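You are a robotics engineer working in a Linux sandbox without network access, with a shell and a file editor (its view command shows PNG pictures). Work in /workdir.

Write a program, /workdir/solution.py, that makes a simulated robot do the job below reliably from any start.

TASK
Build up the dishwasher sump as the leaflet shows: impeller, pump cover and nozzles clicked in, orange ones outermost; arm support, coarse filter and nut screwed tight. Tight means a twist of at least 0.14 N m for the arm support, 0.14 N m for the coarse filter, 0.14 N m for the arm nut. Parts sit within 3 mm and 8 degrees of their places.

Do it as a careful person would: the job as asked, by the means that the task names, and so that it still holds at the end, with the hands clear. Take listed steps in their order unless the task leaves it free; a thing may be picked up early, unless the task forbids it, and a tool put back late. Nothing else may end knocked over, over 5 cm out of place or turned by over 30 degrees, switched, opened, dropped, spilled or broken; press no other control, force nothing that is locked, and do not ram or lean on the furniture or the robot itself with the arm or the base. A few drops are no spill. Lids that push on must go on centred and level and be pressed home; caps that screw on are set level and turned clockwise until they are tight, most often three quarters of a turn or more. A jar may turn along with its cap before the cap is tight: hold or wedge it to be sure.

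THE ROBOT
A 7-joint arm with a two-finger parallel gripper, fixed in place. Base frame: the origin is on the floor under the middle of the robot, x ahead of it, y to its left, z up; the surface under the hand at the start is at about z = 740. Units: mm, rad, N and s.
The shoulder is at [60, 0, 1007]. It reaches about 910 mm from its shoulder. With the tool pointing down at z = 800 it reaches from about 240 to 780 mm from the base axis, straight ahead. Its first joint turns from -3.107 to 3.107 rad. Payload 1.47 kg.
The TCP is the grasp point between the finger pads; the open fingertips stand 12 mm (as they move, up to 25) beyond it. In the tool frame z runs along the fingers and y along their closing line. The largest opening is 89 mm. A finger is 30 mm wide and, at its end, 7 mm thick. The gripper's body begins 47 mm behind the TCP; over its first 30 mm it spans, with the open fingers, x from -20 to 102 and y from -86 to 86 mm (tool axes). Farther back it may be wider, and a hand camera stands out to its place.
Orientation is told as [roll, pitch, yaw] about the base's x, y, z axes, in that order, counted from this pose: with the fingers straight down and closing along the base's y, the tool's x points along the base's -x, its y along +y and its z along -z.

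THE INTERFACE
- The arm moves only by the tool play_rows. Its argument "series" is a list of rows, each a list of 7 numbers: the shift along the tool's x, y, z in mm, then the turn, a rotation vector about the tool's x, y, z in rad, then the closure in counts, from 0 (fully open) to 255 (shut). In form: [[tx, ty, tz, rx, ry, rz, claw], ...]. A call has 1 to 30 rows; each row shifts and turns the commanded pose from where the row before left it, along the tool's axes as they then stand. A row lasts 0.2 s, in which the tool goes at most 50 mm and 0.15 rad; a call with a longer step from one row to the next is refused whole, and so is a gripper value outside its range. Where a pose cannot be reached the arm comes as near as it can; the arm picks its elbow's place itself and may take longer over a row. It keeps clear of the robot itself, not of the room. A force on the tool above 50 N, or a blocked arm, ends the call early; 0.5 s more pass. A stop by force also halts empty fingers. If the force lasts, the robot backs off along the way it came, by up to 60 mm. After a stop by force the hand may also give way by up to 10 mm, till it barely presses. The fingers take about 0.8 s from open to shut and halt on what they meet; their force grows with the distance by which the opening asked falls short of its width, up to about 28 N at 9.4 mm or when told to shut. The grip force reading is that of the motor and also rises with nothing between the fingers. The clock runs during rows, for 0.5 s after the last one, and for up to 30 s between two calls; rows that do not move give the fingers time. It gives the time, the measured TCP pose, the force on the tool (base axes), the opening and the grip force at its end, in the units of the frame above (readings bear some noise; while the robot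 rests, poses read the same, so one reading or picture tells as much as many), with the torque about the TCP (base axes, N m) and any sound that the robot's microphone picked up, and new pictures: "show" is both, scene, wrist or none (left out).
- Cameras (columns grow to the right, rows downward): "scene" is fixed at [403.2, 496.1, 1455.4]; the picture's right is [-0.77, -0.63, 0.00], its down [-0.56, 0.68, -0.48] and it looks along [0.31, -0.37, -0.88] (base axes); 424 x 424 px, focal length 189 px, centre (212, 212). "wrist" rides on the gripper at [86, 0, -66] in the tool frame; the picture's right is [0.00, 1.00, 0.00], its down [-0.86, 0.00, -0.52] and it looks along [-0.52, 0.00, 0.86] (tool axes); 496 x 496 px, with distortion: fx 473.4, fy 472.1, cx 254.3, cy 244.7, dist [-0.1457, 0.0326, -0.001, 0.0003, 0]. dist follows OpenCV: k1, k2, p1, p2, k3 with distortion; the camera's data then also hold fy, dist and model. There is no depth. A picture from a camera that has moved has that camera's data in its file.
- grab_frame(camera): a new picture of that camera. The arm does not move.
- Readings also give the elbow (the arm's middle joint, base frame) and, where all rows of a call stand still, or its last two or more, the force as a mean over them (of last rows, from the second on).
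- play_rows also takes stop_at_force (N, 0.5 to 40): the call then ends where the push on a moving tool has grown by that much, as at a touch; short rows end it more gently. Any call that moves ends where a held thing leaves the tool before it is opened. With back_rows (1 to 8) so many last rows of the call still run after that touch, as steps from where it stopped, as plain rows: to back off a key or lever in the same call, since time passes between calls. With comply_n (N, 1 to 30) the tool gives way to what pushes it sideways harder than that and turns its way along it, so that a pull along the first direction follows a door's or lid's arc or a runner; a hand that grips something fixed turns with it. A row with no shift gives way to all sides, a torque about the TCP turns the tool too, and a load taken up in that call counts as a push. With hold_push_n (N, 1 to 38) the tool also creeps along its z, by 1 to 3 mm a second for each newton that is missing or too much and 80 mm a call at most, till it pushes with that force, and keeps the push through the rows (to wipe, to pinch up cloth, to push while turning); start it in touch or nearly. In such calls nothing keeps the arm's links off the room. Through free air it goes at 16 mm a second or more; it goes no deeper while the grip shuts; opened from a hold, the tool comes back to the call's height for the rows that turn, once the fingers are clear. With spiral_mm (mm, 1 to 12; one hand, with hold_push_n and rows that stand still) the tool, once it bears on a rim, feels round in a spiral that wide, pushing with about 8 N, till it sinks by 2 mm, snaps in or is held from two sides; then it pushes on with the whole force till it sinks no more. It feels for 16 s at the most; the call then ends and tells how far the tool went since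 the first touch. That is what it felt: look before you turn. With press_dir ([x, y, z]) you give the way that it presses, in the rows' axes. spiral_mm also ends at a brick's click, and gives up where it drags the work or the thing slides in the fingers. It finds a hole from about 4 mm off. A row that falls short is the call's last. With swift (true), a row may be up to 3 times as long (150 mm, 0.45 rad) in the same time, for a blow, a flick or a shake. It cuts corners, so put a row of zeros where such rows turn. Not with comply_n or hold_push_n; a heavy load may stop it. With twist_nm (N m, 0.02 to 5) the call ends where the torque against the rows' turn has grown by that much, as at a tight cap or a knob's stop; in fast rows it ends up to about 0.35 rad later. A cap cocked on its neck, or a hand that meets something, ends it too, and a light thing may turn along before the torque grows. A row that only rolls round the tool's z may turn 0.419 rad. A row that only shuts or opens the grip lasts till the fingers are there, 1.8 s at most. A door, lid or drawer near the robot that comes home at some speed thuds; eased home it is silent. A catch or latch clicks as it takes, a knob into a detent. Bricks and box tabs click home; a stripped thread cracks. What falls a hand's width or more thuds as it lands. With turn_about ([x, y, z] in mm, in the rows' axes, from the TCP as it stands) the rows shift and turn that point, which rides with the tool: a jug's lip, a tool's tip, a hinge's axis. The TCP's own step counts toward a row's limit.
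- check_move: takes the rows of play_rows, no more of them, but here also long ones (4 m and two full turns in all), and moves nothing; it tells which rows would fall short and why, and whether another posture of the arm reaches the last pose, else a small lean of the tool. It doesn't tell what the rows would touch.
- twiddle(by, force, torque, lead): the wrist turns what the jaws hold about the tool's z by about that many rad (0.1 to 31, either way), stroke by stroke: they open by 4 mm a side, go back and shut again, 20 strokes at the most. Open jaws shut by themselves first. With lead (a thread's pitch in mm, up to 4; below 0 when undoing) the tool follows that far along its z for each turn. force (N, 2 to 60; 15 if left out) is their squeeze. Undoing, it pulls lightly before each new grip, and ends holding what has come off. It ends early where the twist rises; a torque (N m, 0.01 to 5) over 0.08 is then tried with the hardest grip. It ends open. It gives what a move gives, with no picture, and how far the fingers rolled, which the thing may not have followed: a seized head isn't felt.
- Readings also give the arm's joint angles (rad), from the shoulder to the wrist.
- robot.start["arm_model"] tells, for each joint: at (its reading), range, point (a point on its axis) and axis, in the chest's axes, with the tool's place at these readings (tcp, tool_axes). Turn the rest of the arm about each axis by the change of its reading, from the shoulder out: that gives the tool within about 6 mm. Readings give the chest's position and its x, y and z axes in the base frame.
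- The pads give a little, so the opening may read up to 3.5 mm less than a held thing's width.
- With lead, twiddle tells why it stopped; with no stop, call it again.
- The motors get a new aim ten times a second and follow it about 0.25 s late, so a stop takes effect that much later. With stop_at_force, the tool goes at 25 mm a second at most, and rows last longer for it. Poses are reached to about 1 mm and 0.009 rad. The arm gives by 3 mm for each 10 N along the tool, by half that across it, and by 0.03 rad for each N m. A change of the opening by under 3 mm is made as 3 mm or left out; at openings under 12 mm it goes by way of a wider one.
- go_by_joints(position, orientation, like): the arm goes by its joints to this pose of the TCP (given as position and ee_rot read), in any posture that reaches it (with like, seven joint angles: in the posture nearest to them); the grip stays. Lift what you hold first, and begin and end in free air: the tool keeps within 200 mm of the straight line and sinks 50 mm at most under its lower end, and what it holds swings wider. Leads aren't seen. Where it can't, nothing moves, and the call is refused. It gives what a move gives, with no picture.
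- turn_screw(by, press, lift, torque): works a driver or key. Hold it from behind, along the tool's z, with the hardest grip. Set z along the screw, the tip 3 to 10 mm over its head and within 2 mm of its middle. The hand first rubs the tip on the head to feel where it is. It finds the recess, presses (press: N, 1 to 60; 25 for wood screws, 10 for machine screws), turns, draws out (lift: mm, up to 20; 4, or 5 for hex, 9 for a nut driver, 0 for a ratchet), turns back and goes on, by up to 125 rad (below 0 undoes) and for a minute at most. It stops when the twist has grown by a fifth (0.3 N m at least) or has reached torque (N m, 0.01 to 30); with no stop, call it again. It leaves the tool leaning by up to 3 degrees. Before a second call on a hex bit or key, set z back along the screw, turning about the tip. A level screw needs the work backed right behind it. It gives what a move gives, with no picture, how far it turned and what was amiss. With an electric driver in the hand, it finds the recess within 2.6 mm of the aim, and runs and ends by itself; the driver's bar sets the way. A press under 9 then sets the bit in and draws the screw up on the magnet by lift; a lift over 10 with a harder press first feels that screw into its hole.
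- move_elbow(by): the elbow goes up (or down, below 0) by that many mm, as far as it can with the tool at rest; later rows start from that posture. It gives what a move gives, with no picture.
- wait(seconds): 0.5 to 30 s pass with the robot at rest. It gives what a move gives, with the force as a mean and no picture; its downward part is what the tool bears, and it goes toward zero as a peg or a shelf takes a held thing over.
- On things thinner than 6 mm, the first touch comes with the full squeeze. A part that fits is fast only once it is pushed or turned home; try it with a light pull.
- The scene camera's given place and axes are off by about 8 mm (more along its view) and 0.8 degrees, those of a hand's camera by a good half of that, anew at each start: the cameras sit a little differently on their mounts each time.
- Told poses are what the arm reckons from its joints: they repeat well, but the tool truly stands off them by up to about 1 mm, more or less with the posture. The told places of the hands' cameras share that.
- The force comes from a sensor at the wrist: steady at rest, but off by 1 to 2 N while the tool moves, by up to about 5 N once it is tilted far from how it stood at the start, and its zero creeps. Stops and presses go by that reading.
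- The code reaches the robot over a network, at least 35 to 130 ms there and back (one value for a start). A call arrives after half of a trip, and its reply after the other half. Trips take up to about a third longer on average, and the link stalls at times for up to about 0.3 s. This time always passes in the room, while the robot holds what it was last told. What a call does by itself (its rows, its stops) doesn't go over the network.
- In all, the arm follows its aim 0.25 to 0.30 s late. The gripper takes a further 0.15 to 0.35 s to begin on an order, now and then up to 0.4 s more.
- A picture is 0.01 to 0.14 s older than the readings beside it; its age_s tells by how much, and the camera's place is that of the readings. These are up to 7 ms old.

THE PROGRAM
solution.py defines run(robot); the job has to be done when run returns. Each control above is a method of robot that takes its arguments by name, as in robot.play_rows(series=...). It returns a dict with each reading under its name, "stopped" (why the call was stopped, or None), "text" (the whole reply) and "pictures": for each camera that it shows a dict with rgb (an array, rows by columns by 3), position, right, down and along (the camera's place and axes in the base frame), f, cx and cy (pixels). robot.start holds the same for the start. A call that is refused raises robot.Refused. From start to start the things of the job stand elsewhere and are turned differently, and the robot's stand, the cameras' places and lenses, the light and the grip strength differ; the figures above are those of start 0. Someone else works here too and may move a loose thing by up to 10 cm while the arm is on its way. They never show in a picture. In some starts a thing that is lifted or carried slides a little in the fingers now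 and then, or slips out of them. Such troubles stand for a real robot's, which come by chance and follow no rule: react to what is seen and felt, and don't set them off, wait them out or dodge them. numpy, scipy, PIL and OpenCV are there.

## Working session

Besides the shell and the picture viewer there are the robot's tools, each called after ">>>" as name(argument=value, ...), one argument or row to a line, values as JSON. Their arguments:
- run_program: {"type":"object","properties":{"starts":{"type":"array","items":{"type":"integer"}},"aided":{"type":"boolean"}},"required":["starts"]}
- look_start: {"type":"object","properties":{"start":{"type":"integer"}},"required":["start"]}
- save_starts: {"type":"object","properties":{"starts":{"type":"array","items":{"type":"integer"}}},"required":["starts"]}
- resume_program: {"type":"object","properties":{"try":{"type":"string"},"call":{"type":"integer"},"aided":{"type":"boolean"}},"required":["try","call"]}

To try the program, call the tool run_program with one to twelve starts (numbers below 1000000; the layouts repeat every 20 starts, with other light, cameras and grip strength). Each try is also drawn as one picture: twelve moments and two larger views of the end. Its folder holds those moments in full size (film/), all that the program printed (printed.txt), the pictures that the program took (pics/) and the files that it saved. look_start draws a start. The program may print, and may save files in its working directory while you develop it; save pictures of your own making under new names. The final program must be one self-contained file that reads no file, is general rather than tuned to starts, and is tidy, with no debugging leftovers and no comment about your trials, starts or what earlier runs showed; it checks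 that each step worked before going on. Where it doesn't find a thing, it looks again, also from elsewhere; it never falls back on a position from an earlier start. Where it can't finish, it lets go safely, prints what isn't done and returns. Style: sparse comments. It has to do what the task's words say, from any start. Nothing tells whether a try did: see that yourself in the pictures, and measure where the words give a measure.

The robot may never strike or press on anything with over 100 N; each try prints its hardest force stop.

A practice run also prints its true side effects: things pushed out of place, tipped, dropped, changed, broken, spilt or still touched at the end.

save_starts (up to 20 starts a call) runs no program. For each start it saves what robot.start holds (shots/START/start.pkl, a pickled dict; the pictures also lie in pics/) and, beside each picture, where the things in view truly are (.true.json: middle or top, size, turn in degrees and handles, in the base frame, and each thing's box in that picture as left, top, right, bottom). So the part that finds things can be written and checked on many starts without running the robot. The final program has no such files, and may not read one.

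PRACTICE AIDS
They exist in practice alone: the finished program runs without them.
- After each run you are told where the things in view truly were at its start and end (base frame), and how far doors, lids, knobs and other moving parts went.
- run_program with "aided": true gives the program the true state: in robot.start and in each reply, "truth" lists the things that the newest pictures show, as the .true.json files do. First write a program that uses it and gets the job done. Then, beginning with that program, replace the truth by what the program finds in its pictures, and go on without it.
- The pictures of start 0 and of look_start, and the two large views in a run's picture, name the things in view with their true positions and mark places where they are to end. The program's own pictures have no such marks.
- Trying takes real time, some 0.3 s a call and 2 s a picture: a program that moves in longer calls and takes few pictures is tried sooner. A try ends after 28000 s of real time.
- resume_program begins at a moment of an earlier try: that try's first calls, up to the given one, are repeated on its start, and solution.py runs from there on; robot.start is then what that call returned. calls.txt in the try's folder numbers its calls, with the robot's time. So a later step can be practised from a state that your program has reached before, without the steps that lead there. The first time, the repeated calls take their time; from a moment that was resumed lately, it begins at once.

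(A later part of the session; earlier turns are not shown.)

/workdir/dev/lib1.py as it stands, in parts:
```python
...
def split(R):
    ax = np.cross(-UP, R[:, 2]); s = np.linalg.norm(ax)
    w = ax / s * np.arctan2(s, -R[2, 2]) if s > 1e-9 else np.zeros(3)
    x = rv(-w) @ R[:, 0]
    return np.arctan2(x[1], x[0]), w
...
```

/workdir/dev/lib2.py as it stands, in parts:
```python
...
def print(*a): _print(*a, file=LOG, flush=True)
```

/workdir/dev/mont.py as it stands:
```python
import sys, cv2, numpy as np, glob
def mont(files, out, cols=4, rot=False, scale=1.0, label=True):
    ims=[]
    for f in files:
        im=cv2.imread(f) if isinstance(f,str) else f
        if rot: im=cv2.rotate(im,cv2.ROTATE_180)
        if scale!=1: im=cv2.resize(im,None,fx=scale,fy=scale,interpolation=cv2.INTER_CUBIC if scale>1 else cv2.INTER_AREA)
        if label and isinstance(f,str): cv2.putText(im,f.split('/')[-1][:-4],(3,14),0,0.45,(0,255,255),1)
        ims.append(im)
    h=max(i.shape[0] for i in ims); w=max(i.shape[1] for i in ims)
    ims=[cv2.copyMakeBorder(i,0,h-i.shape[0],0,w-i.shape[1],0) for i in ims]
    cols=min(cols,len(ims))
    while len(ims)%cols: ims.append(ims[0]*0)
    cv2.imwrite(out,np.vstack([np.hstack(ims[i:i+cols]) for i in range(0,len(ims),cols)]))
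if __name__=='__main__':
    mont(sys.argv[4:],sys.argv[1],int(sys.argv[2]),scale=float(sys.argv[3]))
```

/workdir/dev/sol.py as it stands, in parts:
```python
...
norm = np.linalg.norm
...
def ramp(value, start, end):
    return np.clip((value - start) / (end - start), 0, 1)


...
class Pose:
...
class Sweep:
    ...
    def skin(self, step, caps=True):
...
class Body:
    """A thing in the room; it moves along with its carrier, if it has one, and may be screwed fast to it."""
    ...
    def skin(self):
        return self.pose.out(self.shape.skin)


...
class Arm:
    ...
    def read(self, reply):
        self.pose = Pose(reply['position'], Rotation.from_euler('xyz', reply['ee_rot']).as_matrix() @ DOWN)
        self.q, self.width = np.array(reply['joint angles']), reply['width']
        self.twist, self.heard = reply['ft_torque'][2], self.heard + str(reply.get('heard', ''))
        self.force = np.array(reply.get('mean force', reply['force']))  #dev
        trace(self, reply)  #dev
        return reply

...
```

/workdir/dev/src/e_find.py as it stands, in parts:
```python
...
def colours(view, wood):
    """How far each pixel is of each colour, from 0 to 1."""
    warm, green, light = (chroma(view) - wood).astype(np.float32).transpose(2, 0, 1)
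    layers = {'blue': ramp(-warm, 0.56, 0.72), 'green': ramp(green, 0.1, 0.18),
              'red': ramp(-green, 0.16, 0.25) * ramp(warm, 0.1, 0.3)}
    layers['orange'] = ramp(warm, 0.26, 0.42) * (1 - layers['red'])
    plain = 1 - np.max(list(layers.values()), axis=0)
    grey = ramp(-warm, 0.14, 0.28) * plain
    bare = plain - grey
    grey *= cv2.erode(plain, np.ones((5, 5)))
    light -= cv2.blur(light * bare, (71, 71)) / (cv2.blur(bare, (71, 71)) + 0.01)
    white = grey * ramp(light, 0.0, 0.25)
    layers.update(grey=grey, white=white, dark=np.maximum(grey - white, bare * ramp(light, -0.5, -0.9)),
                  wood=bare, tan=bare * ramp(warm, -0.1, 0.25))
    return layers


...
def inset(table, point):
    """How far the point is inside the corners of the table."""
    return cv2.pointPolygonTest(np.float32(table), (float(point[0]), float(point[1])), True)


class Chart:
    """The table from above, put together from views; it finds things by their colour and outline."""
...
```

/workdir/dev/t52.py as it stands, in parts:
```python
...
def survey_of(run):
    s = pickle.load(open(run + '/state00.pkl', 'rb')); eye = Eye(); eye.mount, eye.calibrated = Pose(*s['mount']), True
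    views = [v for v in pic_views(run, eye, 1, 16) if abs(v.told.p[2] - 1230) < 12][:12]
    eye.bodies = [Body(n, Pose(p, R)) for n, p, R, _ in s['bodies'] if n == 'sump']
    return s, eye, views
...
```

```bash
cd /workdir/dev; cat t63.py; echo ------; cat t65.py; echo -----; cat t52.py; grep -n "'wood'\|\.table\b\|inset(" src/*.py
```

```text
from t52 import *
run = '/workdir/runs/035_start194'
s, eye, views = survey_of(run); chart = Chart(views, s['wood'], s['level']); print(s['table'], chart.table)
im = np.uint8(np.dstack([chart.layers['grey'], chart.layers['wood'], chart.seen * 0.3 + 0.5 * chart.layers['wood']]) * 255)
cv2.polylines(im, [chart.cell(s['table'])[:, ::-1].astype(np.int32)], True, (0, 0, 255), 1)
cv2.circle(im, tuple(map(int, chart.cell(np.array([324., 411]))[::-1])), 9, (255, 0, 255), 1)
w = cv2.imread(run + '/o081_measure_bearingring.jpg'); w2 = views[1].rgb[..., ::-1]; w3 = views[2].rgb[..., ::-1]
top = fitsize(im, 980); out = np.zeros((top.shape[0] + 400, 1200, 3), np.uint8); out[:top.shape[0], :top.shape[1]] = top
out[-400:] = np.hstack([cv2.resize(x, (400, 400)) for x in (w, w2, w3)]); cv2.imwrite('/workdir/tmp/a.png', out)
------
import pickle, glob, numpy as np, cv2, sys
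from mont import mont
def corners(d):
    L = {k: v / 255 for k, v in d['layers'].items()}
    light = L['light'] * 2.5 - 2; warm = L['warm'] - 0.5
    mask = np.uint8((L['wood'] > 0.8) & (light > -0.45) & (warm > -0.12))
    bare = cv2.morphologyEx(mask, cv2.MORPH_OPEN, np.ones((7, 7)))
    labels = cv2.connectedComponents(cv2.dilate(bare, np.ones((31, 31))))[1] * bare
    cells = np.argwhere(labels == np.bincount(labels[labels > 0]).argmax())
    return cv2.boxPoints(cv2.minAreaRect(np.float32(cells))) * 2 + d['corner'], bare, light, warm
ims = []
for f in sorted(glob.glob('/workdir/tmp/tab/*.pkl'), key=lambda f: int(f.split('start')[1][:-4]) % 20):
    d = pickle.load(open(f, 'rb')); t, bare, light, warm = corners(d); e = [t[(i+1)%4]-t[i] for i in range(4)]
    near = min(abs(e[i][0]*t[i][1]-e[i][1]*t[i][0])/np.linalg.norm(e[i]) for i in range(4))
    print(int(f.split('start')[1][:-4]) % 20, '%d/%dx%d' % (near, *sorted([np.linalg.norm(e[0]), np.linalg.norm(e[1])])), end='; ')
    im = np.dstack([d['layers']['warm'] * d['seen'], np.uint8(bare * 200), d['layers']['light'] * d['seen']]).copy()
    cv2.polylines(im, [((t - d['corner']) / 2)[:, ::-1].astype(np.int32)], True, (255, 255, 255), 3)
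    ims.append(cv2.resize(im, (200, 150), interpolation=cv2.INTER_AREA))
ims += [ims[0] * 0] * (-len(ims) % 8)
cv2.imwrite('/workdir/tmp/a.png', np.vstack([np.hstack(ims[i:i + 8]) for i in range(0, len(ims), 8)]))
-----
from off import *
def survey_of(run):
    s = pickle.load(open(run + '/state00.pkl', 'rb')); eye = Eye(); eye.mount, eye.calibrated = Pose(*s['mount']), True
    views = [v for v in pic_views(run, eye, 1, 16) if abs(v.told.p[2] - 1230) < 12][:12]
    eye.bodies = [Body(n, Pose(p, R)) for n, p, R, _ in s['bodies'] if n == 'sump']
    return s, eye, views
if __name__ == '__main__':
  for run in sorted(sum((glob.glob('/workdir/runs/%s' % a) for a in sys.argv[1:]), [])):
    s, eye, views = survey_of(run); SEEN.clear()
    chart = Chart(views, s['wood'], s['level']); names = [n for n in THINGS if n != 'sump']
    found = chart.find(eye, names)
    print(run[14:], len(views), 'missing', [n for n in set(names) if names.count(n) > sum(b.name == n for b in found)])
    for nm in ('arm nut', 'blue nozzle', 'orange nozzle', 'check valve', 'thrust washer', 'bearing ring', 'impeller', 'pump cover'):
        rej = [(m, b) for b, m, ok in SEEN if b.name == nm and all(norm(b.middle - f.middle) > 12 for f in found if f.name == nm)]
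        print('   ', nm, 'taken', [round(float(m), 2) for b, m, ok in SEEN if b.name == nm and b in found], 'best other', ['%.2f on %s' % (m, min(found, key=lambda f: norm(f.middle - b.middle)).name) for m, b in rej[:2]], flush=True)
src/e_find.py:54:def inset(table, point):
src/e_find.py:85:        self.layers['wood'] *= self.seen
src/e_find.py:86:        self.table = self.table_corners() if table is None else table
src/e_find.py:89:        bare = cv2.morphologyEx(np.uint8(self.layers['wood'] > 0.8), cv2.MORPH_OPEN, np.ones((7, 7)))
src/e_find.py:115:        free = np.ones(self.layers['wood'].shape, np.uint8)
src/e_find.py:119:        free &= self.fill(np.zeros_like(free), self.table, 1) & self.seen
src/e_find.py:152:        placed = np.mean([inset(self.table, point) > 0 for point in points[::len(points) // 40]])
src/f_plan.py:162:        self.body, self.space, self.table, self.chain, self.shunned = body, space, table, space.chain, shunned
src/f_plan.py:228:        low, high = self.table.min(0), self.table.max(0)
src/f_plan.py:231:        room = np.minimum(cKDTree(self.space.points[:, :2]).query(grid)[0], [inset(self.table, spot) - 15 for spot in grid])
src/f_plan.py:245:        return min(inset(self.table, point) for point in pose.out(skin[::len(skin) // 30])) > 12
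src/g_work.py:14:        self.held = self.table = self.wood = None
src/g_work.py:28:        return Planner(body, self.space(body), self.table, self.shunned)
src/g_work.py:168:                self.table = chart.table
src/g_work.py:175:        found = views and Chart(views, self.wood, self.level, self.table).find(self.eye, [name])
src/h_job.py:125:            chart = views and Chart(views, self.wood, self.level, self.table)
```

```bash
cd /workdir/dev; cat src/h_job.py
```

```text
class Step(NamedTuple):
    """A part, its seat on its base and how far it goes in. From its catch on, it clicks in by force or is screwed."""
    part: str
    seat: tuple
    travel: float
    catch: float = 0.0
    force: float = 0.0
    pitch: float = 0.0
    base: str = 'sump'


STEPS = [
    Step('diverter disc', (*NECK, 36.2), 14),
    Step('check valve', (*DRAIN, 34.2), 8),
    Step('impeller', (*PUMP, 36.2), 11, 1.1, force=20),
    Step('pump cover', (*PUMP, 36.2), 18, 1.1, force=20),
    Step('arm support', (*NECK, 42.8), 11, 6, pitch=3),
    Step('filter screen', (0, 0, 66), 91),
    Step('fine filter', (*WELL, 4.4), 76),
    Step('coarse filter', (*WELL, 8), 83, 4, pitch=4),
    Step('bearing ring', (*NECK, 106), 51),
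    Step('spray arm', (*NECK, 116), 41),
    *(Step('orange nozzle' if jet == JETS[-1] else 'blue nozzle', (side * jet, 0, 9), 7, 7, force=12, base='spray arm')
      for side in (-1, 1) for jet in JETS),
    Step('thrust washer', (*NECK, 136), 21),
    Step('arm nut', (*NECK, 144.3), 12.5, 7.7, pitch=1.25),
]
TIGHT = np.linspace(0.22, 0.165, 14)


class Job(Handler):
    """Goes through the leaflet's steps."""

    def __init__(self, robot):
        super().__init__(robot)
        self.done = self.searches = 0

    @property
    def sump(self):
        return self.named('sump')[0]

    def seats(self, step):
        period = SHAPES[step.part].period if not step.pitch else 0
        place = self.named(step.base)[0].pose.out(np.array(step.seat, float))
        return [Pose(place, turn(Z * (self.sump.pose.yaw + angle))) for angle in np.arange(0, 6.2, period or np.pi / 12)]

    def seat_under(self, body, step):
        """The seat, if the part already stands in it."""
        seat = min(self.seats(step), key=lambda seat: abs(wrap(seat.yaw - body.pose.yaw)))
        turned = body.shape.period and not step.pitch and abs(wrap(seat.yaw - body.pose.yaw)) > 0.08
        x, y, z = body.pose.p - seat.p
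        return seat if np.hypot(x, y) < 2.5 and z < step.catch + 2.5 and body.pose.axis[2] > 0.995 and not turned else None

    def in_sump(self, step):
        """The part, if it has fallen on to the sump or close beside it."""
        sides = (0, 80, 0), (-110, 0, 0), (0, -80, 0), (110, 0, 0)
        views = [view for side in sides for view in self.look_round(self.sump.pose.out(np.array(side)))]
        if not views:
            return None
        self.fit_sump(views[0])
        if any(body.carrier for body in self.named('spray arm')):
            self.fit_spray_arm(views[-1])
        self.arm.grip(OPEN)
        scan, seat = Scan(self.eye, self.wood, step.part), self.seats(step)[0]
        fits = [scan.over_seat(seat, step, self.look_closely(seat.p + Z * scan.shape.height) + views)]
        for spot in scan.spots(self.sump, views) if scan.shape.radius < 40 else []:
            if fits[-1][1] < 0.57:
                fits.append(scan.at_spot(spot, self.look_closely(spot) or views))
        scan.body.pose, merit = max(fits, key=lambda fit: fit[1])
        scan_done(self, scan, fits, views)  #dev
        if merit < 0.48:
            return None
        self.eye.bodies.append(scan.body)
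        return scan.body

    def search(self, step):
        """Looks for a part round its last place, in the sump and all over the table; after false finds it begins further on."""
        near = self.last_seen.pop(step.part, None)
        ways = [lambda: self.on_table(step.part, self.survey(13)), lambda: self.on_table(step.part, self.survey(-6))]
        ways.insert(int(near is None or norm((near - self.sump.middle)[:2]) > 250), lambda: self.in_sump(step))
        if near is not None:
            ways.insert(0, lambda: self.on_table(step.part, self.look_round(near)))
        first, self.searches = self.searches // 3, self.searches + 1
        for way in ways[first:] + ways[:first]:
            if body := way():
                return body
        raise Trouble(f'the {step.part} was not found')

    def choose(self, step):
        """A loose part for the step, and its route; None if it already stands in its seat."""
        parts = sorted((body for body in self.named(step.part) if body.carrier is None),
                       key=lambda body: norm(body.middle - self.arm.pose.p))
        if step.part in self.last_seen or not parts:
            parts.insert(0, self.search(step))
        for body in parts:
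            if not step.catch and self.seat_under(body, step):
                return body, None
            if route := self.planner(body).route(self.seats(step)):
                log('route', body.name, body.middle, route[0].hold, np.degrees(route[0].lean), route[0].cost, route[1] and route[1].p, route[2])  #dev
                return body, route
        raise Trouble(f'there is no way to take the {step.part}')

    def fit_sump(self, view):
        """Measures the sump, which may have crept; tells whether it is there."""
        sump = self.sump
        if len(self.eye.outline(sump, sump.pose, view)) < 60:
            log('sump hidden')  #dev
            return True
        for reach, least in (1.2, 0.6), (5, 0.5), (14, 0.42):
            moves = np.array([slide(X, 1), slide(Y, 1), spin(Z, 1 / 120)])
            pose, share = self.eye.fit(sump, [view], reach * moves)
            if reach > 10:
                pose, share = self.eye.fit(sump, [view], 5 * moves, pose)
            report('base', self, sump, pose, share, view)  #dev
            if share > least:
                sump.pose = pose
                return True
        return False

    def find_sump(self):
        """Finds the sump after it was moved; what is mounted in it goes along."""
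        sump, before = self.sump, self.sump.pose
        for look in (lambda: self.look_round(sump.middle), lambda: self.survey(13)):
            fits, views = [(0.3, before)], look()
            chart = views and Chart(views, self.wood, self.level, self.table)
            for sump.pose in chart.seeds(sump.shape, (0,), [], 2) if chart else []:
                if abs(wrap(sump.pose.yaw - before.yaw)) < 1.5:
                    fits.append((chart.weigh(self.eye, sump), sump.pose))
            sump.pose = max(fits, key=lambda fit: fit[0])[1]
            log('find sump', len(views), [fit[0] for fit in fits], sump.middle, sump.pose.yaw)  #dev
            if sump.pose is not before:
                return

    def fit_spray_arm(self, view):
        """Measures how the spray arm has turned and tipped on its spindle."""
        body = self.named('spray arm')[0]
        tip, shifts = spin(body.pose.R[:, 1], 0.05), [slide(X, 1), slide(Y, 1)]
        for moves, fine, least in (([spin(Z, 0.12), tip], shifts, 0.5), ([spin(Z, 0.1), *np.multiply(shifts, 5)], [tip], 0.5),
                                   ([spin(Z, 1.5), tip], shifts, 0.35)):
            pose, share = self.eye.fit(body, [view], moves, fine=[*fine, slide(Z, 0.7)])
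            report('base', self, body, pose, share, view)  #dev
            if share > least:
                body.pose = pose
                return
        raise Trouble('the spray arm is not where it should be')

    def bring(self, body, step):
        """Takes the held part over its seat and measures both; gives the seat."""
        base = self.named(step.base)[0]
        places = self.planner(body).places(self.grasp, self.seats(step), 0.5 * bool(step.pitch))
        seats = [seat for _, seat in places[:4]]
        i, view = self.travel(*((seat + Z * (step.travel + 25)) @ body.local.inverse() for seat in seats))
        local = base.pose.inverse() @ seats[i]
        self.measure_load(view)
        if not self.fit_sump(view):
            self.set_aside()
            self.find_sump()
            raise Trouble('the sump is not where it should be')
        if step.base == 'spray arm':
            self.fit_spray_arm(view)
        return base.pose @ local

    def lower(self, body, goal, step):
        """Lets the part down until it bears at the goal; it feels for the opening if it lands on a rim."""
        tool = goal @ body.local.inverse()
        self.check(self.arm.move(tool + Z * (step.travel - step.catch + 6), 10, 0))
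        for attempt in range(3):
            if attempt:
                self.arm.play([], 5, hold_push_n=9, spiral_mm=4, press_dir=(-Z @ self.arm.pose.R).tolist())
                tool = self.arm.pose + Z * min(goal.p[2] - body.pose.p[2], 0)
            touched = self.arm.move(tool + Z * -5, 4, stop_at_force=4)['stopped']
            log('contact', body.pose.p - goal.p)  #dev
            if not touched or not self.holding():
                break
            if body.pose.p[2] < goal.p[2] + 1.6 or self.slid_to(body, goal):
                return
        raise Trouble(f'the {body.name} did not go in')

    def slid_to(self, body, goal):
        """Whether the part, having slid in the fingers, is at the goal although the hand is not."""
        view, moves = self.look(), [slide(X, 1.2), slide(Y, 1.2)]
        here = self.eye.fit(body, [view], moves)
        there = self.eye.fit(body, [view], moves, goal)
        report('here', self, body, *here, view)  #dev
        report('there', self, body, *there, view)  #dev
        if there[1] > max(here[1] + 0.1, 0.4):
            body.pose = there[0]
            return True
        return False

    def slide_in(self, body, seat):
        """Lands a nozzle beside its hole and slides it there, as a touch on the rim would set the spray arm spinning."""
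        outward = flat(bearing(seat.p - self.named('spray arm')[0].pose.p))
        tool = seat @ body.local.inverse() + 8 * outward
        self.check(self.arm.move(tool + Z * 12, 10, 1))
        if not self.arm.move(tool + Z * -12, 3, stop_at_force=3)['stopped'] or not self.holding():
            raise Trouble(f'the {body.name} did not meet the spray arm')
        log('contact', body.pose.p - seat.p)  #dev
        self.arm.move(self.arm.pose + (seat.p - outward - body.pose.p) * [1, 1, 0], 1.2, 1)
        log('slid', body.pose.p - seat.p)  #dev

    def push(self, force):
        """Pushes down, leaning inward as the arm gives outward; tells whether a snap was heard."""
        way = 0.13 * flat(bearing(self.chain.base - self.arm.pose.p)) - Z
        self.arm.move(self.arm.pose + 30 * way, 1.2, 0, stop_at_force=force)
        return 'snap' in self.arm.heard

    def press(self, body, step):
        """Pushes the part, harder and harder, until it snaps in."""
        if not any(self.push(step.force * share) for share in (0.5, 0.7, 1, 1.4)):
            raise Trouble(f'the {body.name} did not click in')

    def wind(self, seat, angle, pitch, **options):
        """Turns clockwise round the seat and down along its thread, with a light push."""
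        start = self.arm.aim + Z * (self.arm.pose.p[2] - self.arm.aim.p[2] - 1.8)
        angles = np.linspace(0, angle, int(angle / 0.08) + 2)[1:]
        poses = [start.turned(turn(-Z * a), seat.p) + Z * (-pitch * a / (2 * np.pi)) for a in angles]
        stopped = self.arm.follow(poses, 0, **options)['stopped']
        if self.arm.width < self.grasp.hold.width - 5:
            raise Trouble(f'the fingers lost the {self.held.name}')
        return stopped

    def screw(self, body, seat, step):
        """Turns the part, stroke by stroke, until it is tight; less twist will do once the sump turns along."""
        self.arm.play([], 2)
        slack = self.arm.twist
        for _ in range(int(8 + 5 * step.catch / step.pitch)):
            if self.arm.q[6] > 2.3:
                self.regrip(body, seat)
            stopped = self.wind(seat, min(2.4 - self.arm.q[6], 2.3), step.pitch, twist_nm=0.12)
            log('screw', self.arm.q[6], body.pose.p - seat.p, self.arm.twist - slack)  #dev
            for tight in TIGHT if stopped or self.arm.twist > slack + 0.1 else []:
                self.wind(seat, 0.04, step.pitch)
                log('tighten', self.arm.q[6], body.pose.p - seat.p, self.arm.twist - slack)  #dev
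                if self.arm.twist > slack + tight:
                    return
        raise Trouble(f'the {body.name} did not get tight')

    def regrip(self, body, seat):
        """Lets go of the part, turns back and takes it again, centred on its seat."""
        keyed = bool(body.shape.period)
        back = np.pi if keyed else 4.3
        body.ride(None)
        body.pose = Pose([*seat.p[:2], max(body.pose.p[2], seat.p[2])], turn(Z * body.pose.yaw))
        tool = Pose(body.pose.out(self.grasp.tool.p), turn(Z * back) @ swing(self.arm.pose.axis, -Z) @ self.arm.pose.R)
        self.arm.grip(self.grasp.hold.opened(46 if keyed else 10))
        self.arm.move(Pose(tool.p, self.arm.pose.R), rest=0)
        self.arm.play(np.tile([0, 0, 0, 0, 0, -back / 12], (12, 1)), 1)
        self.arm.settle()
        self.arm.move(tool, rest=1)
        self.arm.grip(0)
        body.ride(self.arm)
        probe(self, 'regrip')  #dev

    def insert(self, body, step):
        """Brings the held part to its seat, as far as the catch; gives the seat."""
        seat = self.bring(body, step)
        if step.base == 'sump':
            self.lower(body, seat + Z * step.catch, step)
        elif abs(self.jet_angle(step)) < 0.45:
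            self.slide_in(body, seat)
        else:
            raise Trouble('the spray arm has turned away')
        return seat

    def fasten(self, body, seat, step):
        """Presses or screws the held part home, if it needs that, and lets go. A part on its thread is never pulled at."""
        if step.force:
            self.press(body, step)
        if step.pitch:
            try:
                self.screw(body, seat, step)
            except Trouble:
                self.release()
                self.forget(body)
                raise
            seat = seat.turned(turn(Z * (body.pose.yaw - seat.yaw)), seat.p)
        log('in', body.pose.p - seat.p)  #dev
        self.release()
        body.pose = seat
        self.mount(body, step)

    def mount(self, body, step):
        """Counts the part as built in, once it has clicked or is seen in its seat."""
        if not step.force:
            view = self.look()
            spins = [spin(Z, 0.05)] * bool(body.shape.period)
            pose, share = self.eye.fit(body, [view], [slide(X, 1.5), slide(Y, 1.5), slide(Z, 1.5), *spins])
            report('seated', self, body, pose, share, view)  #dev
            if share < 0.33:
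                self.forget(body)
                raise Trouble(f'the {body.name} is not in its seat')
            if body.shape.period > np.pi and abs(wrap(pose.yaw - body.pose.yaw)) > 0.1:
                body.pose = pose
                raise Trouble(f'the {body.name} has turned in its seat')
        body.fast = bool(step.pitch)
        body.ride(self.named(step.base)[0])

    def turn_spray_arm(self, yaw):
        """Turns the spray arm on its spindle."""
        body = self.named('spray arm')[0]
        space = self.space(body, *(other for other in self.eye.bodies if other.carrier is body))
        angle = wrap(yaw - body.pose.yaw)
        for grasp, by in itertools.product(self.planner(body).grasps((0,)), (angle, angle - np.sign(angle) * 2 * np.pi)):
            tool = body.pose @ grasp.tool
            poses = [tool.turned(turn(Z * a), body.pose.p) for a in np.linspace(0, by, 28)]
            tips = np.vstack([pose.out(grasp.tool.into(np.outer([-156, 156], X) + 25 * Z)) for pose in poses])
            if (space.reachable(poses, self.chain.solve(tool)) and space.round_points(tips) > 12
                    and min(space.round_hand(pose, grasp.opening) for pose in poses) > 2):
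                break
        else:
            raise Trouble('there is no room to turn the spray arm')
        self.arm.grip(grasp.opening)
        view = self.travel(tool.back(self.hover_distance(body, grasp)))[1]
        self.fit_sump(view)
        self.fit_spray_arm(view)
        self.close_on(body, grasp)
        by += wrap(yaw - body.pose.yaw - by)
        self.arm.follow([self.arm.aim.turned(turn(Z * a), body.pose.p) for a in np.linspace(0, by, int(abs(by) / 0.1) + 2)[1:]])
        self.release()
        body.ride(self.sump)

    def jet_angle(self, step):
        """How far the spray arm has to turn for the nozzle's hole to lie over the sump, where it can be pressed on."""
        return wrap(self.sump.pose.yaw + np.pi * (step.seat[0] > 0) - self.named('spray arm')[0].pose.yaw)

    def bring_jet_round(self, step):
        body = self.named('spray arm')[0]
        if not any(other.carrier is body for other in self.eye.bodies):
            body.pose = body.pose.turned(turn(Z * np.pi * round(self.jet_angle(step) / np.pi)), body.middle)
        if abs(self.jet_angle(step)) > 0.3:
            self.turn_spray_arm(body.pose.yaw + self.jet_angle(step))

    def carry_out(self, step):
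        """Gets the part into the fingers the right way up, by way of the table if need be, and builds it in."""
        if step.base == 'spray arm':
            self.bring_jet_round(step)
        for _ in range(8):
            body, route = self.choose(step)
            seat, self.arm.heard = self.seat_under(body, step), ''
            if route is None:
                body.pose = seat
                return body.ride(self.sump)
            if not self.take(body, route.grasp):
                continue
            if route.dragged:
                self.drag(route.rest)
                continue
            if seat and not route.rest:
                return self.fasten(body, seat, step)
            self.lift(40 + step.travel * (norm((body.middle - self.seats(step)[0].p)[:2]) < 25))
            if not route.rest:
                return self.fasten(body, self.insert(body, step), step)
            self.put_down(route.rest)
        raise Trouble(f'the {step.part} could not be taken up')

    def finish(self):
        """Sets the spray arm along the sump, and takes the hand away."""
        body = self.named('spray arm')[0]
        self.arm.move(self.arm.pose + Z * 60, rest=0)
        self.fit_spray_arm(self.look())
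        if abs(wrap(body.pose.yaw - self.sump.pose.yaw, np.pi)) > 0.06:
            self.turn_spray_arm(body.pose.yaw + wrap(self.sump.pose.yaw - body.pose.yaw, np.pi))
        self.arm.move(self.arm.pose + Z * (self.level + 330 - self.arm.pose.p[2]))

    def persist(self, action, *arguments):
        """Tries an action several times, each time from an empty hand."""
        for tries_left in reversed(range(4)):
            try:
                self.set_aside()
                return action(*arguments)
            except Trouble as trouble:
                log('TROUBLE', trouble)  #dev
                if not tries_left:
                    raise

    def work(self):
        self.explore()
        while self.done < len(STEPS):
            checkpoint(self)  #dev
            self.persist(self.carry_out, STEPS[self.done])
            self.done, self.searches = self.done + 1, 0
        checkpoint(self)  #dev
        self.persist(self.finish)

    def give_up(self, trouble):
        with contextlib.suppress(Trouble):
            self.set_aside()
        self.arm.grip(OPEN)
        self.arm.move(self.arm.pose + Z * 80)
        print(f'Stopped, as {trouble}. Not done:', ', '.join(step.part for step in STEPS[self.done:]) or 'the last check')


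def run(robot):
    robot = patched(robot)  #dev
    job = Job(robot)
    resume(job)  #dev
    try:
        job.work()
    except Trouble as trouble:
        job.give_up(trouble)
```

```bash
cd /workdir/dev; cat src/g_work.py
```

```text
THINGS = [name for name in SHAPES if not name.endswith(' nozzle')] + ['blue nozzle'] * 4 + ['orange nozzle'] * 2


class Barred(Trouble):
    """There is no free way to a pose."""


class Bench:
    """The robot at its table: it gets about, and keeps track of where things are."""

    def __init__(self, robot):
        self.arm, self.eye = Arm(robot), Eye()
        self.chain, self.level = self.arm.chain, TABLE
        self.held = self.table = self.wood = None
        self.shunned, self.last_seen = [], {}

    def named(self, name):
        return [body for body in self.eye.bodies if body.name == name]

    def forget(self, body):
        self.eye.bodies.remove(body)
        self.last_seen[body.name] = body.middle

    def space(self, *without):
        return Space([body for body in self.eye.bodies if body not in (self.held, *without)], self.chain, self.level)

    def planner(self, body):
        return Planner(body, self.space(body), self.table, self.shunned)

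    def look(self, reply=None):
        if not (reply and reply.get('pictures')):
            reply = self.arm.play([], 1, show='wrist')
        return View(reply['pictures']['wrist'], self.arm.pose, self.arm.width, self.eye)

    def ways(self, goal):
        """Lists of polar waypoints from here to the goal, short ones first."""
        here, there = self.chain.polar(self.arm.aim), self.chain.polar(goal)
        yield here, there
        top = min(max(here[2], there[2]), self.level + 330)
        for rise, pull in (0, 0), (30, 0), (70, 0), (30, 50), (120, 0), (70, 110), (130, 110), (0, 200), (200, 200):
            up, over = (np.r_[end[0] + np.clip(470 - end[0], -pull, pull), end[1], top + rise, end[3:]] for end in (here, there))
            yield from ((here, over, there), (here, up, there), (here, up, over, there))
            if pull > 100:
                yield here, up, up * [1, 1, 1, 0, 0, 1], over * [1, 1, 1, 0, 0, 1], over, there

    def travel(self, *goals):
        """Takes the tool to the first of the goals that a free way leads to; gives its number and the view from there."""
        load = self.held and self.held.local.out(self.held.shape.skin[::4])
        space = self.space()
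        goals = [(i, goal) for i, goal in enumerate(goals) if self.chain.solve(goal) is not None]
        for attempt in range(2 * bool(goals)):
            if attempt:
                self.unwind(space, load)
            for i, goal, way in ((i, goal, way) for i, goal in goals for way in self.ways(goal)):
                legs = [self.chain.arc(a, b) for a, b in zip(way, way[1:]) if np.abs(a - b).max() > 1e-6]
                poses = [self.arm.aim] + sum(legs, [])
                if space.passable(poses, self.arm.width, load) and space.reachable(poses[2::2], self.arm.q):
                    log('way', len(way), way[1][2], self.arm.q)  #dev
                    reply = self.check(self.arm.follow(sum((leg[1::2] + leg[-1:] for leg in legs), []), 1, show='wrist'))
                    if norm(self.arm.pose.p - goal.p) < 6 and norm(rotvec(self.arm.pose.R.T @ goal.R)) < 0.04:
                        log('landed', self.arm.pose.p - self.arm.aim.p)  #dev
                        self.arm.settle()
                        return i, self.look(reply)
                    break
        raise Barred('the way is barred')

    def unwind(self, space, load):
        """Brings the arm to a plain posture high above the table."""
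        log('unwind', self.arm.q)  #dev
        here = self.chain.polar(self.arm.pose)
        for rise, pull in (250, 200), (180, 100), (100, 0):
            up = np.r_[here[0] + np.clip(470 - here[0], -pull, pull), here[1], min(here[2] + rise, self.level + 380), here[3:]]
            poses = [self.arm.aim] + self.chain.arc(here, up)
            if space.passable(poses, self.arm.width, load):
                self.check(self.arm.follow(poses[2::2]))
                break
        plain = self.chain.solve(self.chain.placed(np.r_[470, here[1], self.level + 340, 0, 0, np.clip(here[5], -2, 2)]))
        shares = np.linspace(0, 1, 25)[:, None]
        for raised in (0, 0.3, 0.6):
            path = self.arm.q + shares * (plain - self.arm.q) + np.sin(np.pi * shares) * raised * np.array([0, -1, 0, -1, 0, 0, 0])
            tools = [self.chain.forward(q)[0] for q in path]
            if min(min(space.round_tool(tool, self.arm.width, load), space.round_links(q)) for tool, q in zip(tools, path)) > 20:
                for hops in ([24], [12, 24], range(4, 25, 4))[bool(raised):]:
                    with contextlib.suppress(Refusal):
                        for i in hops:
                            self.check(self.arm.jump(tools[i], path[i]))
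                        return

    @staticmethod
    def check(reply):
        if reply['stopped']:
            raise Trouble(f'a move was {reply["stopped"]}')
        return reply

    def views_from(self, choices):
        """A view for each list of poses that holds one within reach."""
        views = []
        for poses in choices:
            with contextlib.suppress(Barred):
                views.append(self.travel(*poses)[1])
        return views

    def over(self, reach, angle, height, lean):
        """The tool's pose for a picture from above a spot on the table."""
        R = hand(angle, lean)
        return Pose(self.chain.base + reach * flat(angle) + Z * (self.level + height) - R @ CAMERA.p, R)

    def survey(self, shift=0.0):
        """Pictures of the whole table."""
        rings = (430, 0.35, range(100, -60, -38)), (690, 0.543, range(-56, 110, 26))
        return self.views_from([self.over(reach, np.radians(angle + shift), 490, lean)]
                               for reach, lean, angles in rings for angle in angles)

    def look_round(self, spot):
        """Pictures of the table round a spot, which the fingers leave free."""
        reach, angle = self.chain.polar(Pose(spot))[:2]
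        return self.views_from([self.over(far, angle + aside / far, height, np.clip(0.45 + np.arctan((reach - far) / height), 0, 0.9))
                                for height, far in ((380, np.clip(reach, 400, 700)), (420, np.clip(reach, 480, 620)))]
                               for aside in (-45, 45))

    def look_closely(self, spot):
        """Pictures of a spot from three sides on which nothing hides it."""
        space, way = self.space(), bearing(spot - self.chain.base)
        sides = [[Pose(spot + Z * height, hand(way + angle)) for height in (105, 150, 200)] for angle in np.linspace(2.4, -2.4, 7)]
        sides = [[tool for tool in tools if space.round_hand(tool, self.arm.width) > 15
                  and space.round_points(np.linspace(spot, tool.out(CAMERA.p), 40)[4:]) > 4] for tools in sides]
        sides = [tools for tools in sides if tools]
        return self.views_from(sum(sides[first:first + 2], []) for first in range(0, len(sides), 2 + len(sides) // 7))

    def calibrate(self, sump, survey):
        """Measures the sump from all round, and with it the camera's mount and the table's height."""
        way = bearing(sump.middle - self.chain.base)
        spot = self.chain.base + flat(way) * min(norm((sump.middle - self.chain.base)[:2]), 590) + Z * self.level
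        views = self.views_from([Pose(spot + Z * height, hand(way + angle))] for height, angles in
                                ((290, (0,)), (250, (-1.6, 1.6)), (160, (2.4, 0.8, -0.8, -2.4))) for angle in angles)
        if len(views) < 4:
            return
        moves = np.array([slide(X, 25), slide(Y, 25), spin(Z, 0.15)])
        pose, _ = self.eye.fit(sump, views[:1], moves, fine=[slide(Z, 15)])
        pose, _ = self.eye.refine(sump, pose + Z * (self.level - pose.p[2]), views[:3], moves, 14, True)
        pose, _ = self.eye.refine(sump, pose, views, moves, 5, True)
        views += [view for view in survey if len(self.eye.outline(sump, pose, view)) > 200]
        sump.pose, share = self.eye.refine(sump, pose, views, np.array([*moves, slide(Z, 3)]), 3, True)
        log('calibrated', sump.pose.p, sump.pose.yaw, share, self.eye.mount.p, rotvec(self.eye.mount.R) * 200)  #dev
        if share > 0.45:
            self.level, self.eye.calibrated = sump.pose.p[2], True

    def missing(self):
        names = list(THINGS)
        for body in self.eye.bodies:
            names.remove(body.name)
        return names

    def explore(self):
        """Finds the sump, and then all else."""
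        self.arm.move(self.arm.pose + Z * max(0, self.level + 380 - self.arm.pose.p[2]), 45, 0)
        for shift in (0, 12, -9):
            self.eye.bodies, self.eye.mount = [], Pose()
            views = self.survey(shift)
            self.wood = table_tint(views)
            Chart(views, self.wood, self.level).find(self.eye, ['sump', 'leaflet'])
            for sump in self.named('sump'):
                self.calibrate(sump, views)
            if self.eye.calibrated:
                self.eye.bodies = self.named('sump')
                chart = Chart(views, self.wood, self.level)
                chart.find(self.eye, self.missing())
                self.table = chart.table
                log('missing', self.missing())  #dev
                return
        raise Trouble('the sump was not found')

    def on_table(self, name, views):
        """The thing, if the views show it on the table."""
        found = views and Chart(views, self.wood, self.level, self.table).find(self.eye, [name])
        log('search', name, len(views), found and found[0].middle)  #dev
        return found[0] if found else None

    def measure(self, body, view):
        """Fits a body that is at rest; tells whether it is there."""
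        shape, poses = body.shape, [body.pose]
        if len(self.eye.outline(body, body.pose, view)) < 25:
            return True
        if shape.small:
            poses += shape.all_rests(body.middle, body.skin()[:, 2].min())
        fits = [self.eye.fit(body, [view], loose_moves(shape, pose, 7, min(12 / shape.radius, 0.45)), pose) for pose in poses]
        measured(fits)  #dev
        pose, share = max(fits, key=lambda fit: fit[1] + 0.08 * (fit is fits[0]))
        if shape.period and shape.radius < 70:
            pose, share = self.eye.fit(body, [view], [spin(pose.axis, shape.period / 2)], pose, loose_moves(shape, pose, 3, 0.1))
        report('measure', self, body, pose, share, view)  #dev
        if share > 0.3:
            body.pose = pose
        return share > 0.3


class Handler(Bench):
    """Picks parts up, measures them in the fingers and puts them down."""

    @staticmethod
    def hover_distance(body, grasp):
        depth = fingertip(grasp.opening) - grasp.tool.into(body.shape.skin)[:, 2].min()
        return np.clip(depth + 16, 45, 80)

    def take(self, body, grasp):
        """Grips the body where it is; tells False if it has to be planned for anew."""
        before = self.origin = body.pose
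        tool = before @ grasp.tool
        self.arm.grip(grasp.opening)
        self.shunned.append(tool)
        if not self.measure(body, self.travel(tool.back(self.hover_distance(body, grasp)))[1]):
            self.forget(body)
            return False
        if norm(body.pose.out(grasp.tool.p) - tool.p) > 5 or norm(rotvec(before.R.T @ body.pose.R)) > 0.12:
            self.shunned.pop()
            return False
        self.close_on(body, grasp)
        self.shunned.pop()
        probe(self, 'closed')  #dev
        return True

    def lift(self, by):
        self.check(self.arm.move(self.arm.pose + Z * by, 15, 0))

    def close_on(self, body, grasp):
        """Closes the fingers on the body; for a very low hold they first feel down to its foot."""
        tool, distance = body.pose @ grasp.tool, self.hover_distance(body, grasp)
        self.arm.move(tool.back(distance - 14), rest=0)
        blocked = self.arm.move(tool, 10, stop_at_force=9)['stopped']
        if not blocked:
            if grasp.hold.high - grasp.hold.low < 4:
                self.arm.move(tool + Z * -5, 1, stop_at_force=2)
            self.arm.grip(0)
        if blocked or abs(self.arm.width + 0.5 - grasp.hold.width) > 3.5:
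            self.arm.grip(grasp.opening)
            self.arm.move(tool.back(distance))
            raise Trouble(f'the fingers did not close on the {body.name}')
        self.held, self.grasp = body, grasp
        body.ride(self.arm)
        body.local = body.local + -body.local.out(X * grasp.hold.along + Z * grasp.hold.high)[1] * Y

    def measure_load(self, view):
        """Fits the held body, which may have slid or turned between the pads; a small change is the likelier one."""
        body, (x, y, z) = self.held, self.arm.pose.R.T
        fine = [slide(y, 1)] + [spin(body.pose.axis, 0.03)] * bool(body.shape.period)
        tip = spin(y, 0.2) + slide(np.cross(y, body.middle - self.arm.pose.back(-15).p), 0.2)
        fits = []
        for moves in [slide(x, 2)], [slide(z, 9), tip], [slide(x, 7), slide(z, 9), spin(y, 0.2)]:
            pose, share = self.eye.fit(body, [view], moves, fine=fine)
            report(('still', 'sunk', 'slid')[len(fits)], self, body, pose, share, view)  #dev
            shift = np.abs((pose.out(body.shape.middle) - body.middle) @ self.arm.pose.R)
            change = shift @ [0.03 if self.grasp.lean else 0.07, 0, 0.02] + 0.6 * between(pose.axis, body.pose.axis)
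            fits.append((share - change, pose))
        log('load', [round(fit[0], 2) for fit in fits])  #dev
        body.pose = max(fits, key=lambda fit: fit[0])[1]

    def release(self, by=8):
        body, self.held = self.held, None
        body.ride(None)
        self.arm.grip(self.grasp.hold.opened(by))
        self.arm.move(self.arm.pose.back(self.hover_distance(body, self.grasp)), 15, 0)

    def put_down(self, *poses):
        """Sets the held body on the table in the first of the poses that it can be brought to."""
        body = self.held
        goals = [tipped(body.shape, self.grasp, pose) for pose in poses]
        i, view = self.travel(*((goal + Z * 35) @ body.local.inverse() for goal in goals))
        self.measure_load(view)
        tool = goals[i] @ body.local.inverse()
        self.check(self.arm.move(tool + Z * 12, rest=0))
        self.arm.move(tool + Z * -5, 3, stop_at_force=3)
        log('put down', body.pose.p - poses[i].p)  #dev
        self.release(10)
        body.pose = poses[i]

    def drag(self, pose):
        self.arm.move(pose @ self.held.local.inverse(), 5, stop_at_force=8)
        self.release()

    def holding(self):
        """Whether the fingers still hold their load; a lost one will be looked for."""
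        if self.held:
            self.arm.play([], 3)
            if self.arm.width < self.grasp.hold.width - 5:
                self.held.ride(None)
                self.forget(self.held)
                log('LOST', self.held.name, self.held.middle)  #dev
                self.held = None
                self.arm.grip(self.grasp.opening)
        return bool(self.held)

    def set_aside(self):
        """Empties the hand: what it holds goes back where it came from, or to another bare place."""
        if self.holding():
            body = self.held
            self.arm.move(self.arm.pose + Z * np.clip(self.level + 170 - body.pose.p[2], 0, 110), 12, 0)
            planner, tilt = self.planner(body), min(body.shape.tilts, key=lambda tilt: abs(abs(self.grasp.lean) - tilt))
            self.put_down(*(pose for spot in planner.spots()[:5]
                            for _, pose in planner.rest_places(self.grasp, planner.rests(spot, tilt))[:1]), self.origin)
```

```bash
cd /workdir/dev; python3 - <<'E'
import re
p='src/e_find.py'; s=open(p).read()
old="""    light -= cv2.blur(light * bare, (71, 71)) / (cv2.blur(bare, (71, 71)) + 0.01)
"""
new="""    layers['wood'] = bare * ramp(light, -0.57, -0.42) * ramp(warm, -0.16, -0.11)
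    light -= cv2.blur(light * bare, (71, 71)) / (cv2.blur(bare, (71, 71)) + 0.01)
"""
assert old in s; s=s.replace(old,new)
old="""ramp(light, -0.5, -0.9)),
                  wood=bare, tan=bare * ramp(warm, -0.1, 0.25))"""
new="""ramp(light, -0.5, -0.9)),
                  tan=bare * ramp(warm, -0.1, 0.25))"""
assert old in s; s=s.replace(old,new)
open(p,'w').write(s)
E
cat off.py | head -40; cat t64.py
cat > t66.py <<'E'
from t52 import *
for run in sorted(sum((glob.glob('/workdir/runs/%s' % a) for a in sys.argv[1:]), []), key=lambda f: int(f.split('start')[1]) % 20):
    try: s, eye, views = survey_of(run)
    except Exception as e: continue
    if len(views) < 8: continue
    t = Chart(views, s['wood'], s['level']).table; e = [t[(i+1)%4]-t[i] for i in range(4)]
    near = min(abs(e[i][0]*t[i][1]-e[i][1]*t[i][0])/np.linalg.norm(e[i]) for i in range(4))
    worst = min(min(inset(t, p) for p in Body(n, Pose(p0, R)).skin()[::20]) for n, p0, R, _ in s['bodies'])
    print(run[14:], int(run.split('start')[1]) % 20, '%d/%dx%d' % (near, *sorted([np.linalg.norm(e[0]), np.linalg.norm(e[1])])), 'worst inset %.0f' % worst, flush=True)
E
time python3 t66.py '03[0-9]_*' '028_*'
```

```text
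import sys, glob, json, time; sys.path.insert(0, '/workdir/dev')
import build, os; open('/workdir/dev/sol%d.tmp' % os.getpid(), 'w').write(build.source()); os.replace('/workdir/dev/sol%d.tmp' % os.getpid(), '/workdir/dev/sol.py')
from sol import *
import sol
from mont import mont
def load(f, eye):
    d = pickle.load(open(f, 'rb')); v = View(d['pic'], Pose(d['p'], d['R']), d['width'], eye); v.d = d; return v
def fitsize(im, s):
    f = s / max(im.shape[:2]); return cv2.resize(im, None, fx=f, fy=f, interpolation=cv2.INTER_AREA if f < 1 else cv2.INTER_CUBIC)
NAMES = {'dishwasher sump': 'sump', 'pump impeller': 'impeller'}
MOUNTS = pickle.load(open('/workdir/tmp/mounts.pkl', 'rb'))
def scene(d):
    eye = Eye(); eye.mount = Pose(*MOUNTS[d]); eye.calibrated = True
    T = json.load(open(d + '/truth.json'))
    for t in T: t['name'] = NAMES.get(t['name'], t['name'])
    return eye, T, [load(f, eye) for f in sorted(glob.glob(d + '/v*.pkl'))]
DIRS = sorted(glob.glob('/workdir/runs/01[01]_start*'))
class _Rob:
    class Refused(Exception): pass
def job_from(f, q=None):
    """A job (without a robot) and the view, from a report's pickle."""
    d = pickle.load(open(f, 'rb')); s = d['state']; r = _Rob()
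    r.start = {**s['start'], 't': 0, 'position': d['p'], 'ee_rot': Rotation.from_matrix(d['R'] @ DOWN).as_euler('xyz'), 'joint angles': np.zeros(7), 'width': d['width'], 'force': [0, 0, 0], 'ft_torque': [0, 0, 0]}
    job = Job(r); job.start = s['start']; restore(job, s); job.done = s['done']; job.arm.q = job.chain.solve(job.arm.pose)
    job.held = next((b for b in job.eye.bodies if b.carrier is job.arm), None)
    v = View(d['pic'], job.arm.pose, d['width'], job.eye); TRUTH['now'] = d['truth']
    return job, v, None if d['body'] is None else job.eye.bodies[d['body']]
def pic_views(run, eye, first=1, count=12, width=88.8):
    out = []
    for f in sorted(glob.glob(run + '/pics/*_wrist.json'))[first:first + count]:
        j = json.load(open(f)); pic = dict(j); pic['rgb'] = cv2.imread(f[:-4] + 'png')[..., ::-1].copy()
        cam = Pose(j['position'], Rotation.from_matrix(np.array([j['right'], j['down'], j['along']]).T).as_matrix())
        out.append(View(pic, cam @ CAMERA.inverse(), width, eye))
    return out
from t52 import *
runs = [r for r in sorted(glob.glob('/workdir/runs/0[23][0-9]_start*')) if os.path.exists(r + '/state00.pkl') and len(glob.glob(r + '/pics/*_wrist.png')) > 13]
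k = int(sys.argv[1]); os.makedirs('/workdir/tmp/tab', exist_ok=True)
for run in runs[k::2]:
    s, eye, views = survey_of(run)
    if len(views) < 8: continue
    old = sol.colours
    def colours2(view, wood):
        c = (chroma(view) - wood); L = old(view, wood)
        return {'wood': L['wood'], 'tan': L['tan'], 'warm': ramp(c[..., 0], -0.5, 0.5), 'light': ramp(c[..., 2], -2, 0.5)}
    sol.colours = colours2
    chart = Chart(views, s['wood'], s['level']); sol.colours = old
    pickle.dump(dict(layers={n: np.uint8(np.clip(l, 0, 1) * 255) for n, l in chart.layers.items()}, seen=chart.seen, corner=chart.corner, table=chart.table, wood=s['wood'], bodies=s['bodies']), open('/workdir/tmp/tab/%s.pkl' % run[14:], 'wb'))
034_start180 0 285/691x1198 worst inset 25
035_start200 0 285/689x1199 worst inset 24
028_start140 0 286/689x1196 worst inset 25
030_start161 1 236/692x1198 worst inset 12
035_start202 2 283/692x1199 worst inset 12
028_start142 2 283/694x1201 worst inset 11
034_start183 3 284/691x1198 worst inset 13
028_start143 3 284/691x1198 worst inset 13
034_start184 4 331/678x1197 worst inset 24
030_start164 4 331/692x1196 worst inset 24
034_start185 5 284/689x1200 worst inset 2
028_start145 5 285/692x1198 worst inset 3
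035_start206 6 286/685x1199 worst inset -2
028_start146 6 284/691x1198 worst inset -1
035_start207 7 382/636x1198 worst inset 17
030_start167 7 382/630x1200 worst inset 13
030_start168 8 331/684x1192 worst inset 11
035_start189 9 189/690x1199 worst inset 28
035_start210 10 333/673x1198 worst inset 21
028_start150 10 332/688x1199 worst inset 21
035_start211 11 188/690x1196 worst inset 7
028_start151 11 187/690x1199 worst inset 9
034_start192 12 383/635x1191 worst inset 26
028_start152 12 381/624x1196 worst inset 18
030_start153 13 284/691x1191 worst inset 14
035_start194 14 332/678x1198 worst inset 14
030_start155 15 380/636x1198 worst inset -2
035_start196 16 284/692x1194 worst inset 20
035_start197 17 236/690x1202 worst inset 22
030_start158 18 235/690x1200 worst inset 7
034_start178 18 236/691x1200 worst inset 6
030_start159 19 236/690x1198 worst inset -10
real	0m42.607s
user	1m5.096s
sys	0m5.514s
```

```bash
cd /workdir/dev; (python3 t52.py '035_start20[0267]' '035_start19[467]' '030_start15[59]' > /tmp/o1.txt 2>&1 &) ; python3 t52.py '034_start18[0345]' '028_start15[012]' '030_start16[18]' '035_start189' > /tmp/o2.txt 2>&1; sleep 20; grep -h missing /tmp/o1.txt /tmp/o2.txt; grep -hv missing /tmp/o1.txt /tmp/o2.txt | awk '{print}' | cut -c1-150 | head -40
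```

```text
030_start155 12 missing []
030_start159 12 missing []
035_start194 12 missing []
035_start196 12 missing []
035_start197 12 missing []
035_start200 12 missing []
035_start202 12 missing []
035_start206 12 missing []
035_start207 12 missing []
028_start150 12 missing []
028_start151 12 missing []
028_start152 12 missing []
030_start161 12 missing []
030_start168 12 missing []
034_start180 12 missing []
034_start183 12 missing []
034_start184 12 missing []
034_start185 12 missing []
035_start189 12 missing []
    arm nut taken [0.64] best other ['0.11 on blue nozzle', '0.11 on blue nozzle']
    blue nozzle taken [0.72, 0.66, 0.65, 0.58] best other ['0.00 on arm nut', '0.00 on arm nut']
    orange nozzle taken [0.92, 0.88] best other ['0.00 on leaflet', '0.00 on leaflet']
    check valve taken [0.58] best other []
    thrust washer taken [0.6] best other ['0.16 on pump cover', '0.15 on pump cover']
    bearing ring taken [0.57] best other ['0.25 on impeller']
    impeller taken [0.57] best other ['0.23 on bearing ring']
    pump cover taken [0.73] best other []
    arm nut taken [0.65] best other ['0.07 on blue nozzle', '0.07 on blue nozzle']
    blue nozzle taken [0.57, 0.54, 0.54, 0.51] best other ['0.07 on arm nut', '0.04 on arm nut']
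    orange nozzle taken [0.75, 0.67] best other []
    check valve taken [0.59] best other ['0.00 on leaflet']
    thrust washer taken [0.6] best other ['0.17 on pump cover', '0.00 on leaflet']
    bearing ring taken [0.57] best other ['0.30 on impeller', '0.00 on leaflet']
    impeller taken [0.67] best other ['0.23 on bearing ring', '0.00 on leaflet']
    pump cover taken [0.43] best other ['0.06 on thrust washer', '0.00 on leaflet']
    arm nut taken [0.59] best other ['0.13 on blue nozzle', '0.13 on blue nozzle']
    blue nozzle taken [0.59, 0.59, 0.58, 0.56] best other ['0.00 on leaflet', '0.00 on arm nut']
    orange nozzle taken [0.71, 0.68] best other ['0.00 on leaflet', '0.00 on leaflet']
    check valve taken [0.62] best other []
    thrust washer taken [0.5] best other ['0.18 on pump cover', '0.17 on pump cover']
    bearing ring taken [0.55] best other ['0.32 on impeller']
    impeller taken [0.7] best other ['0.25 on bearing ring', '0.00 on leaflet']
    pump cover taken [0.58] best other []
    arm nut taken [0.66] best other ['0.11 on blue nozzle', '0.10 on blue nozzle']
    blue nozzle taken [0.66, 0.63, 0.59, 0.58] best other ['0.05 on arm nut', '0.00 on arm nut']
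    orange nozzle taken [0.78, 0.66] best other []
    check valve taken [0.66] best other []
    thrust washer taken [0.75] best other ['0.04 on leaflet', '0.00 on leaflet']
    bearing ring taken [0.62] best other ['0.26 on impeller']
    impeller taken [0.54] best other ['0.21 on bearing ring', '0.00 on arm support']
    pump cover taken [0.68] best other ['0.00 on leaflet', '0.00 on leaflet']
    arm nut taken [0.66] best other ['0.11 on arm nut', '0.00 on coarse filter']
    blue nozzle taken [0.7, 0.69, 0.67, 0.62] best other ['0.00 on coarse filter', '0.00 on coarse filter']
    orange nozzle taken [0.8, 0.78] best other []
    check valve taken [0.69] best other []
    thrust washer taken [0.78] best other ['0.23 on pump cover', '0.18 on pump cover']
    bearing ring taken [0.62] best other ['0.53 on leaflet', '0.25 on impeller']
    impeller taken [0.61] best other ['0.17 on bearing ring', '0.00 on leaflet']
    pump cover taken [0.67] best other ['0.00 on leaflet']
```

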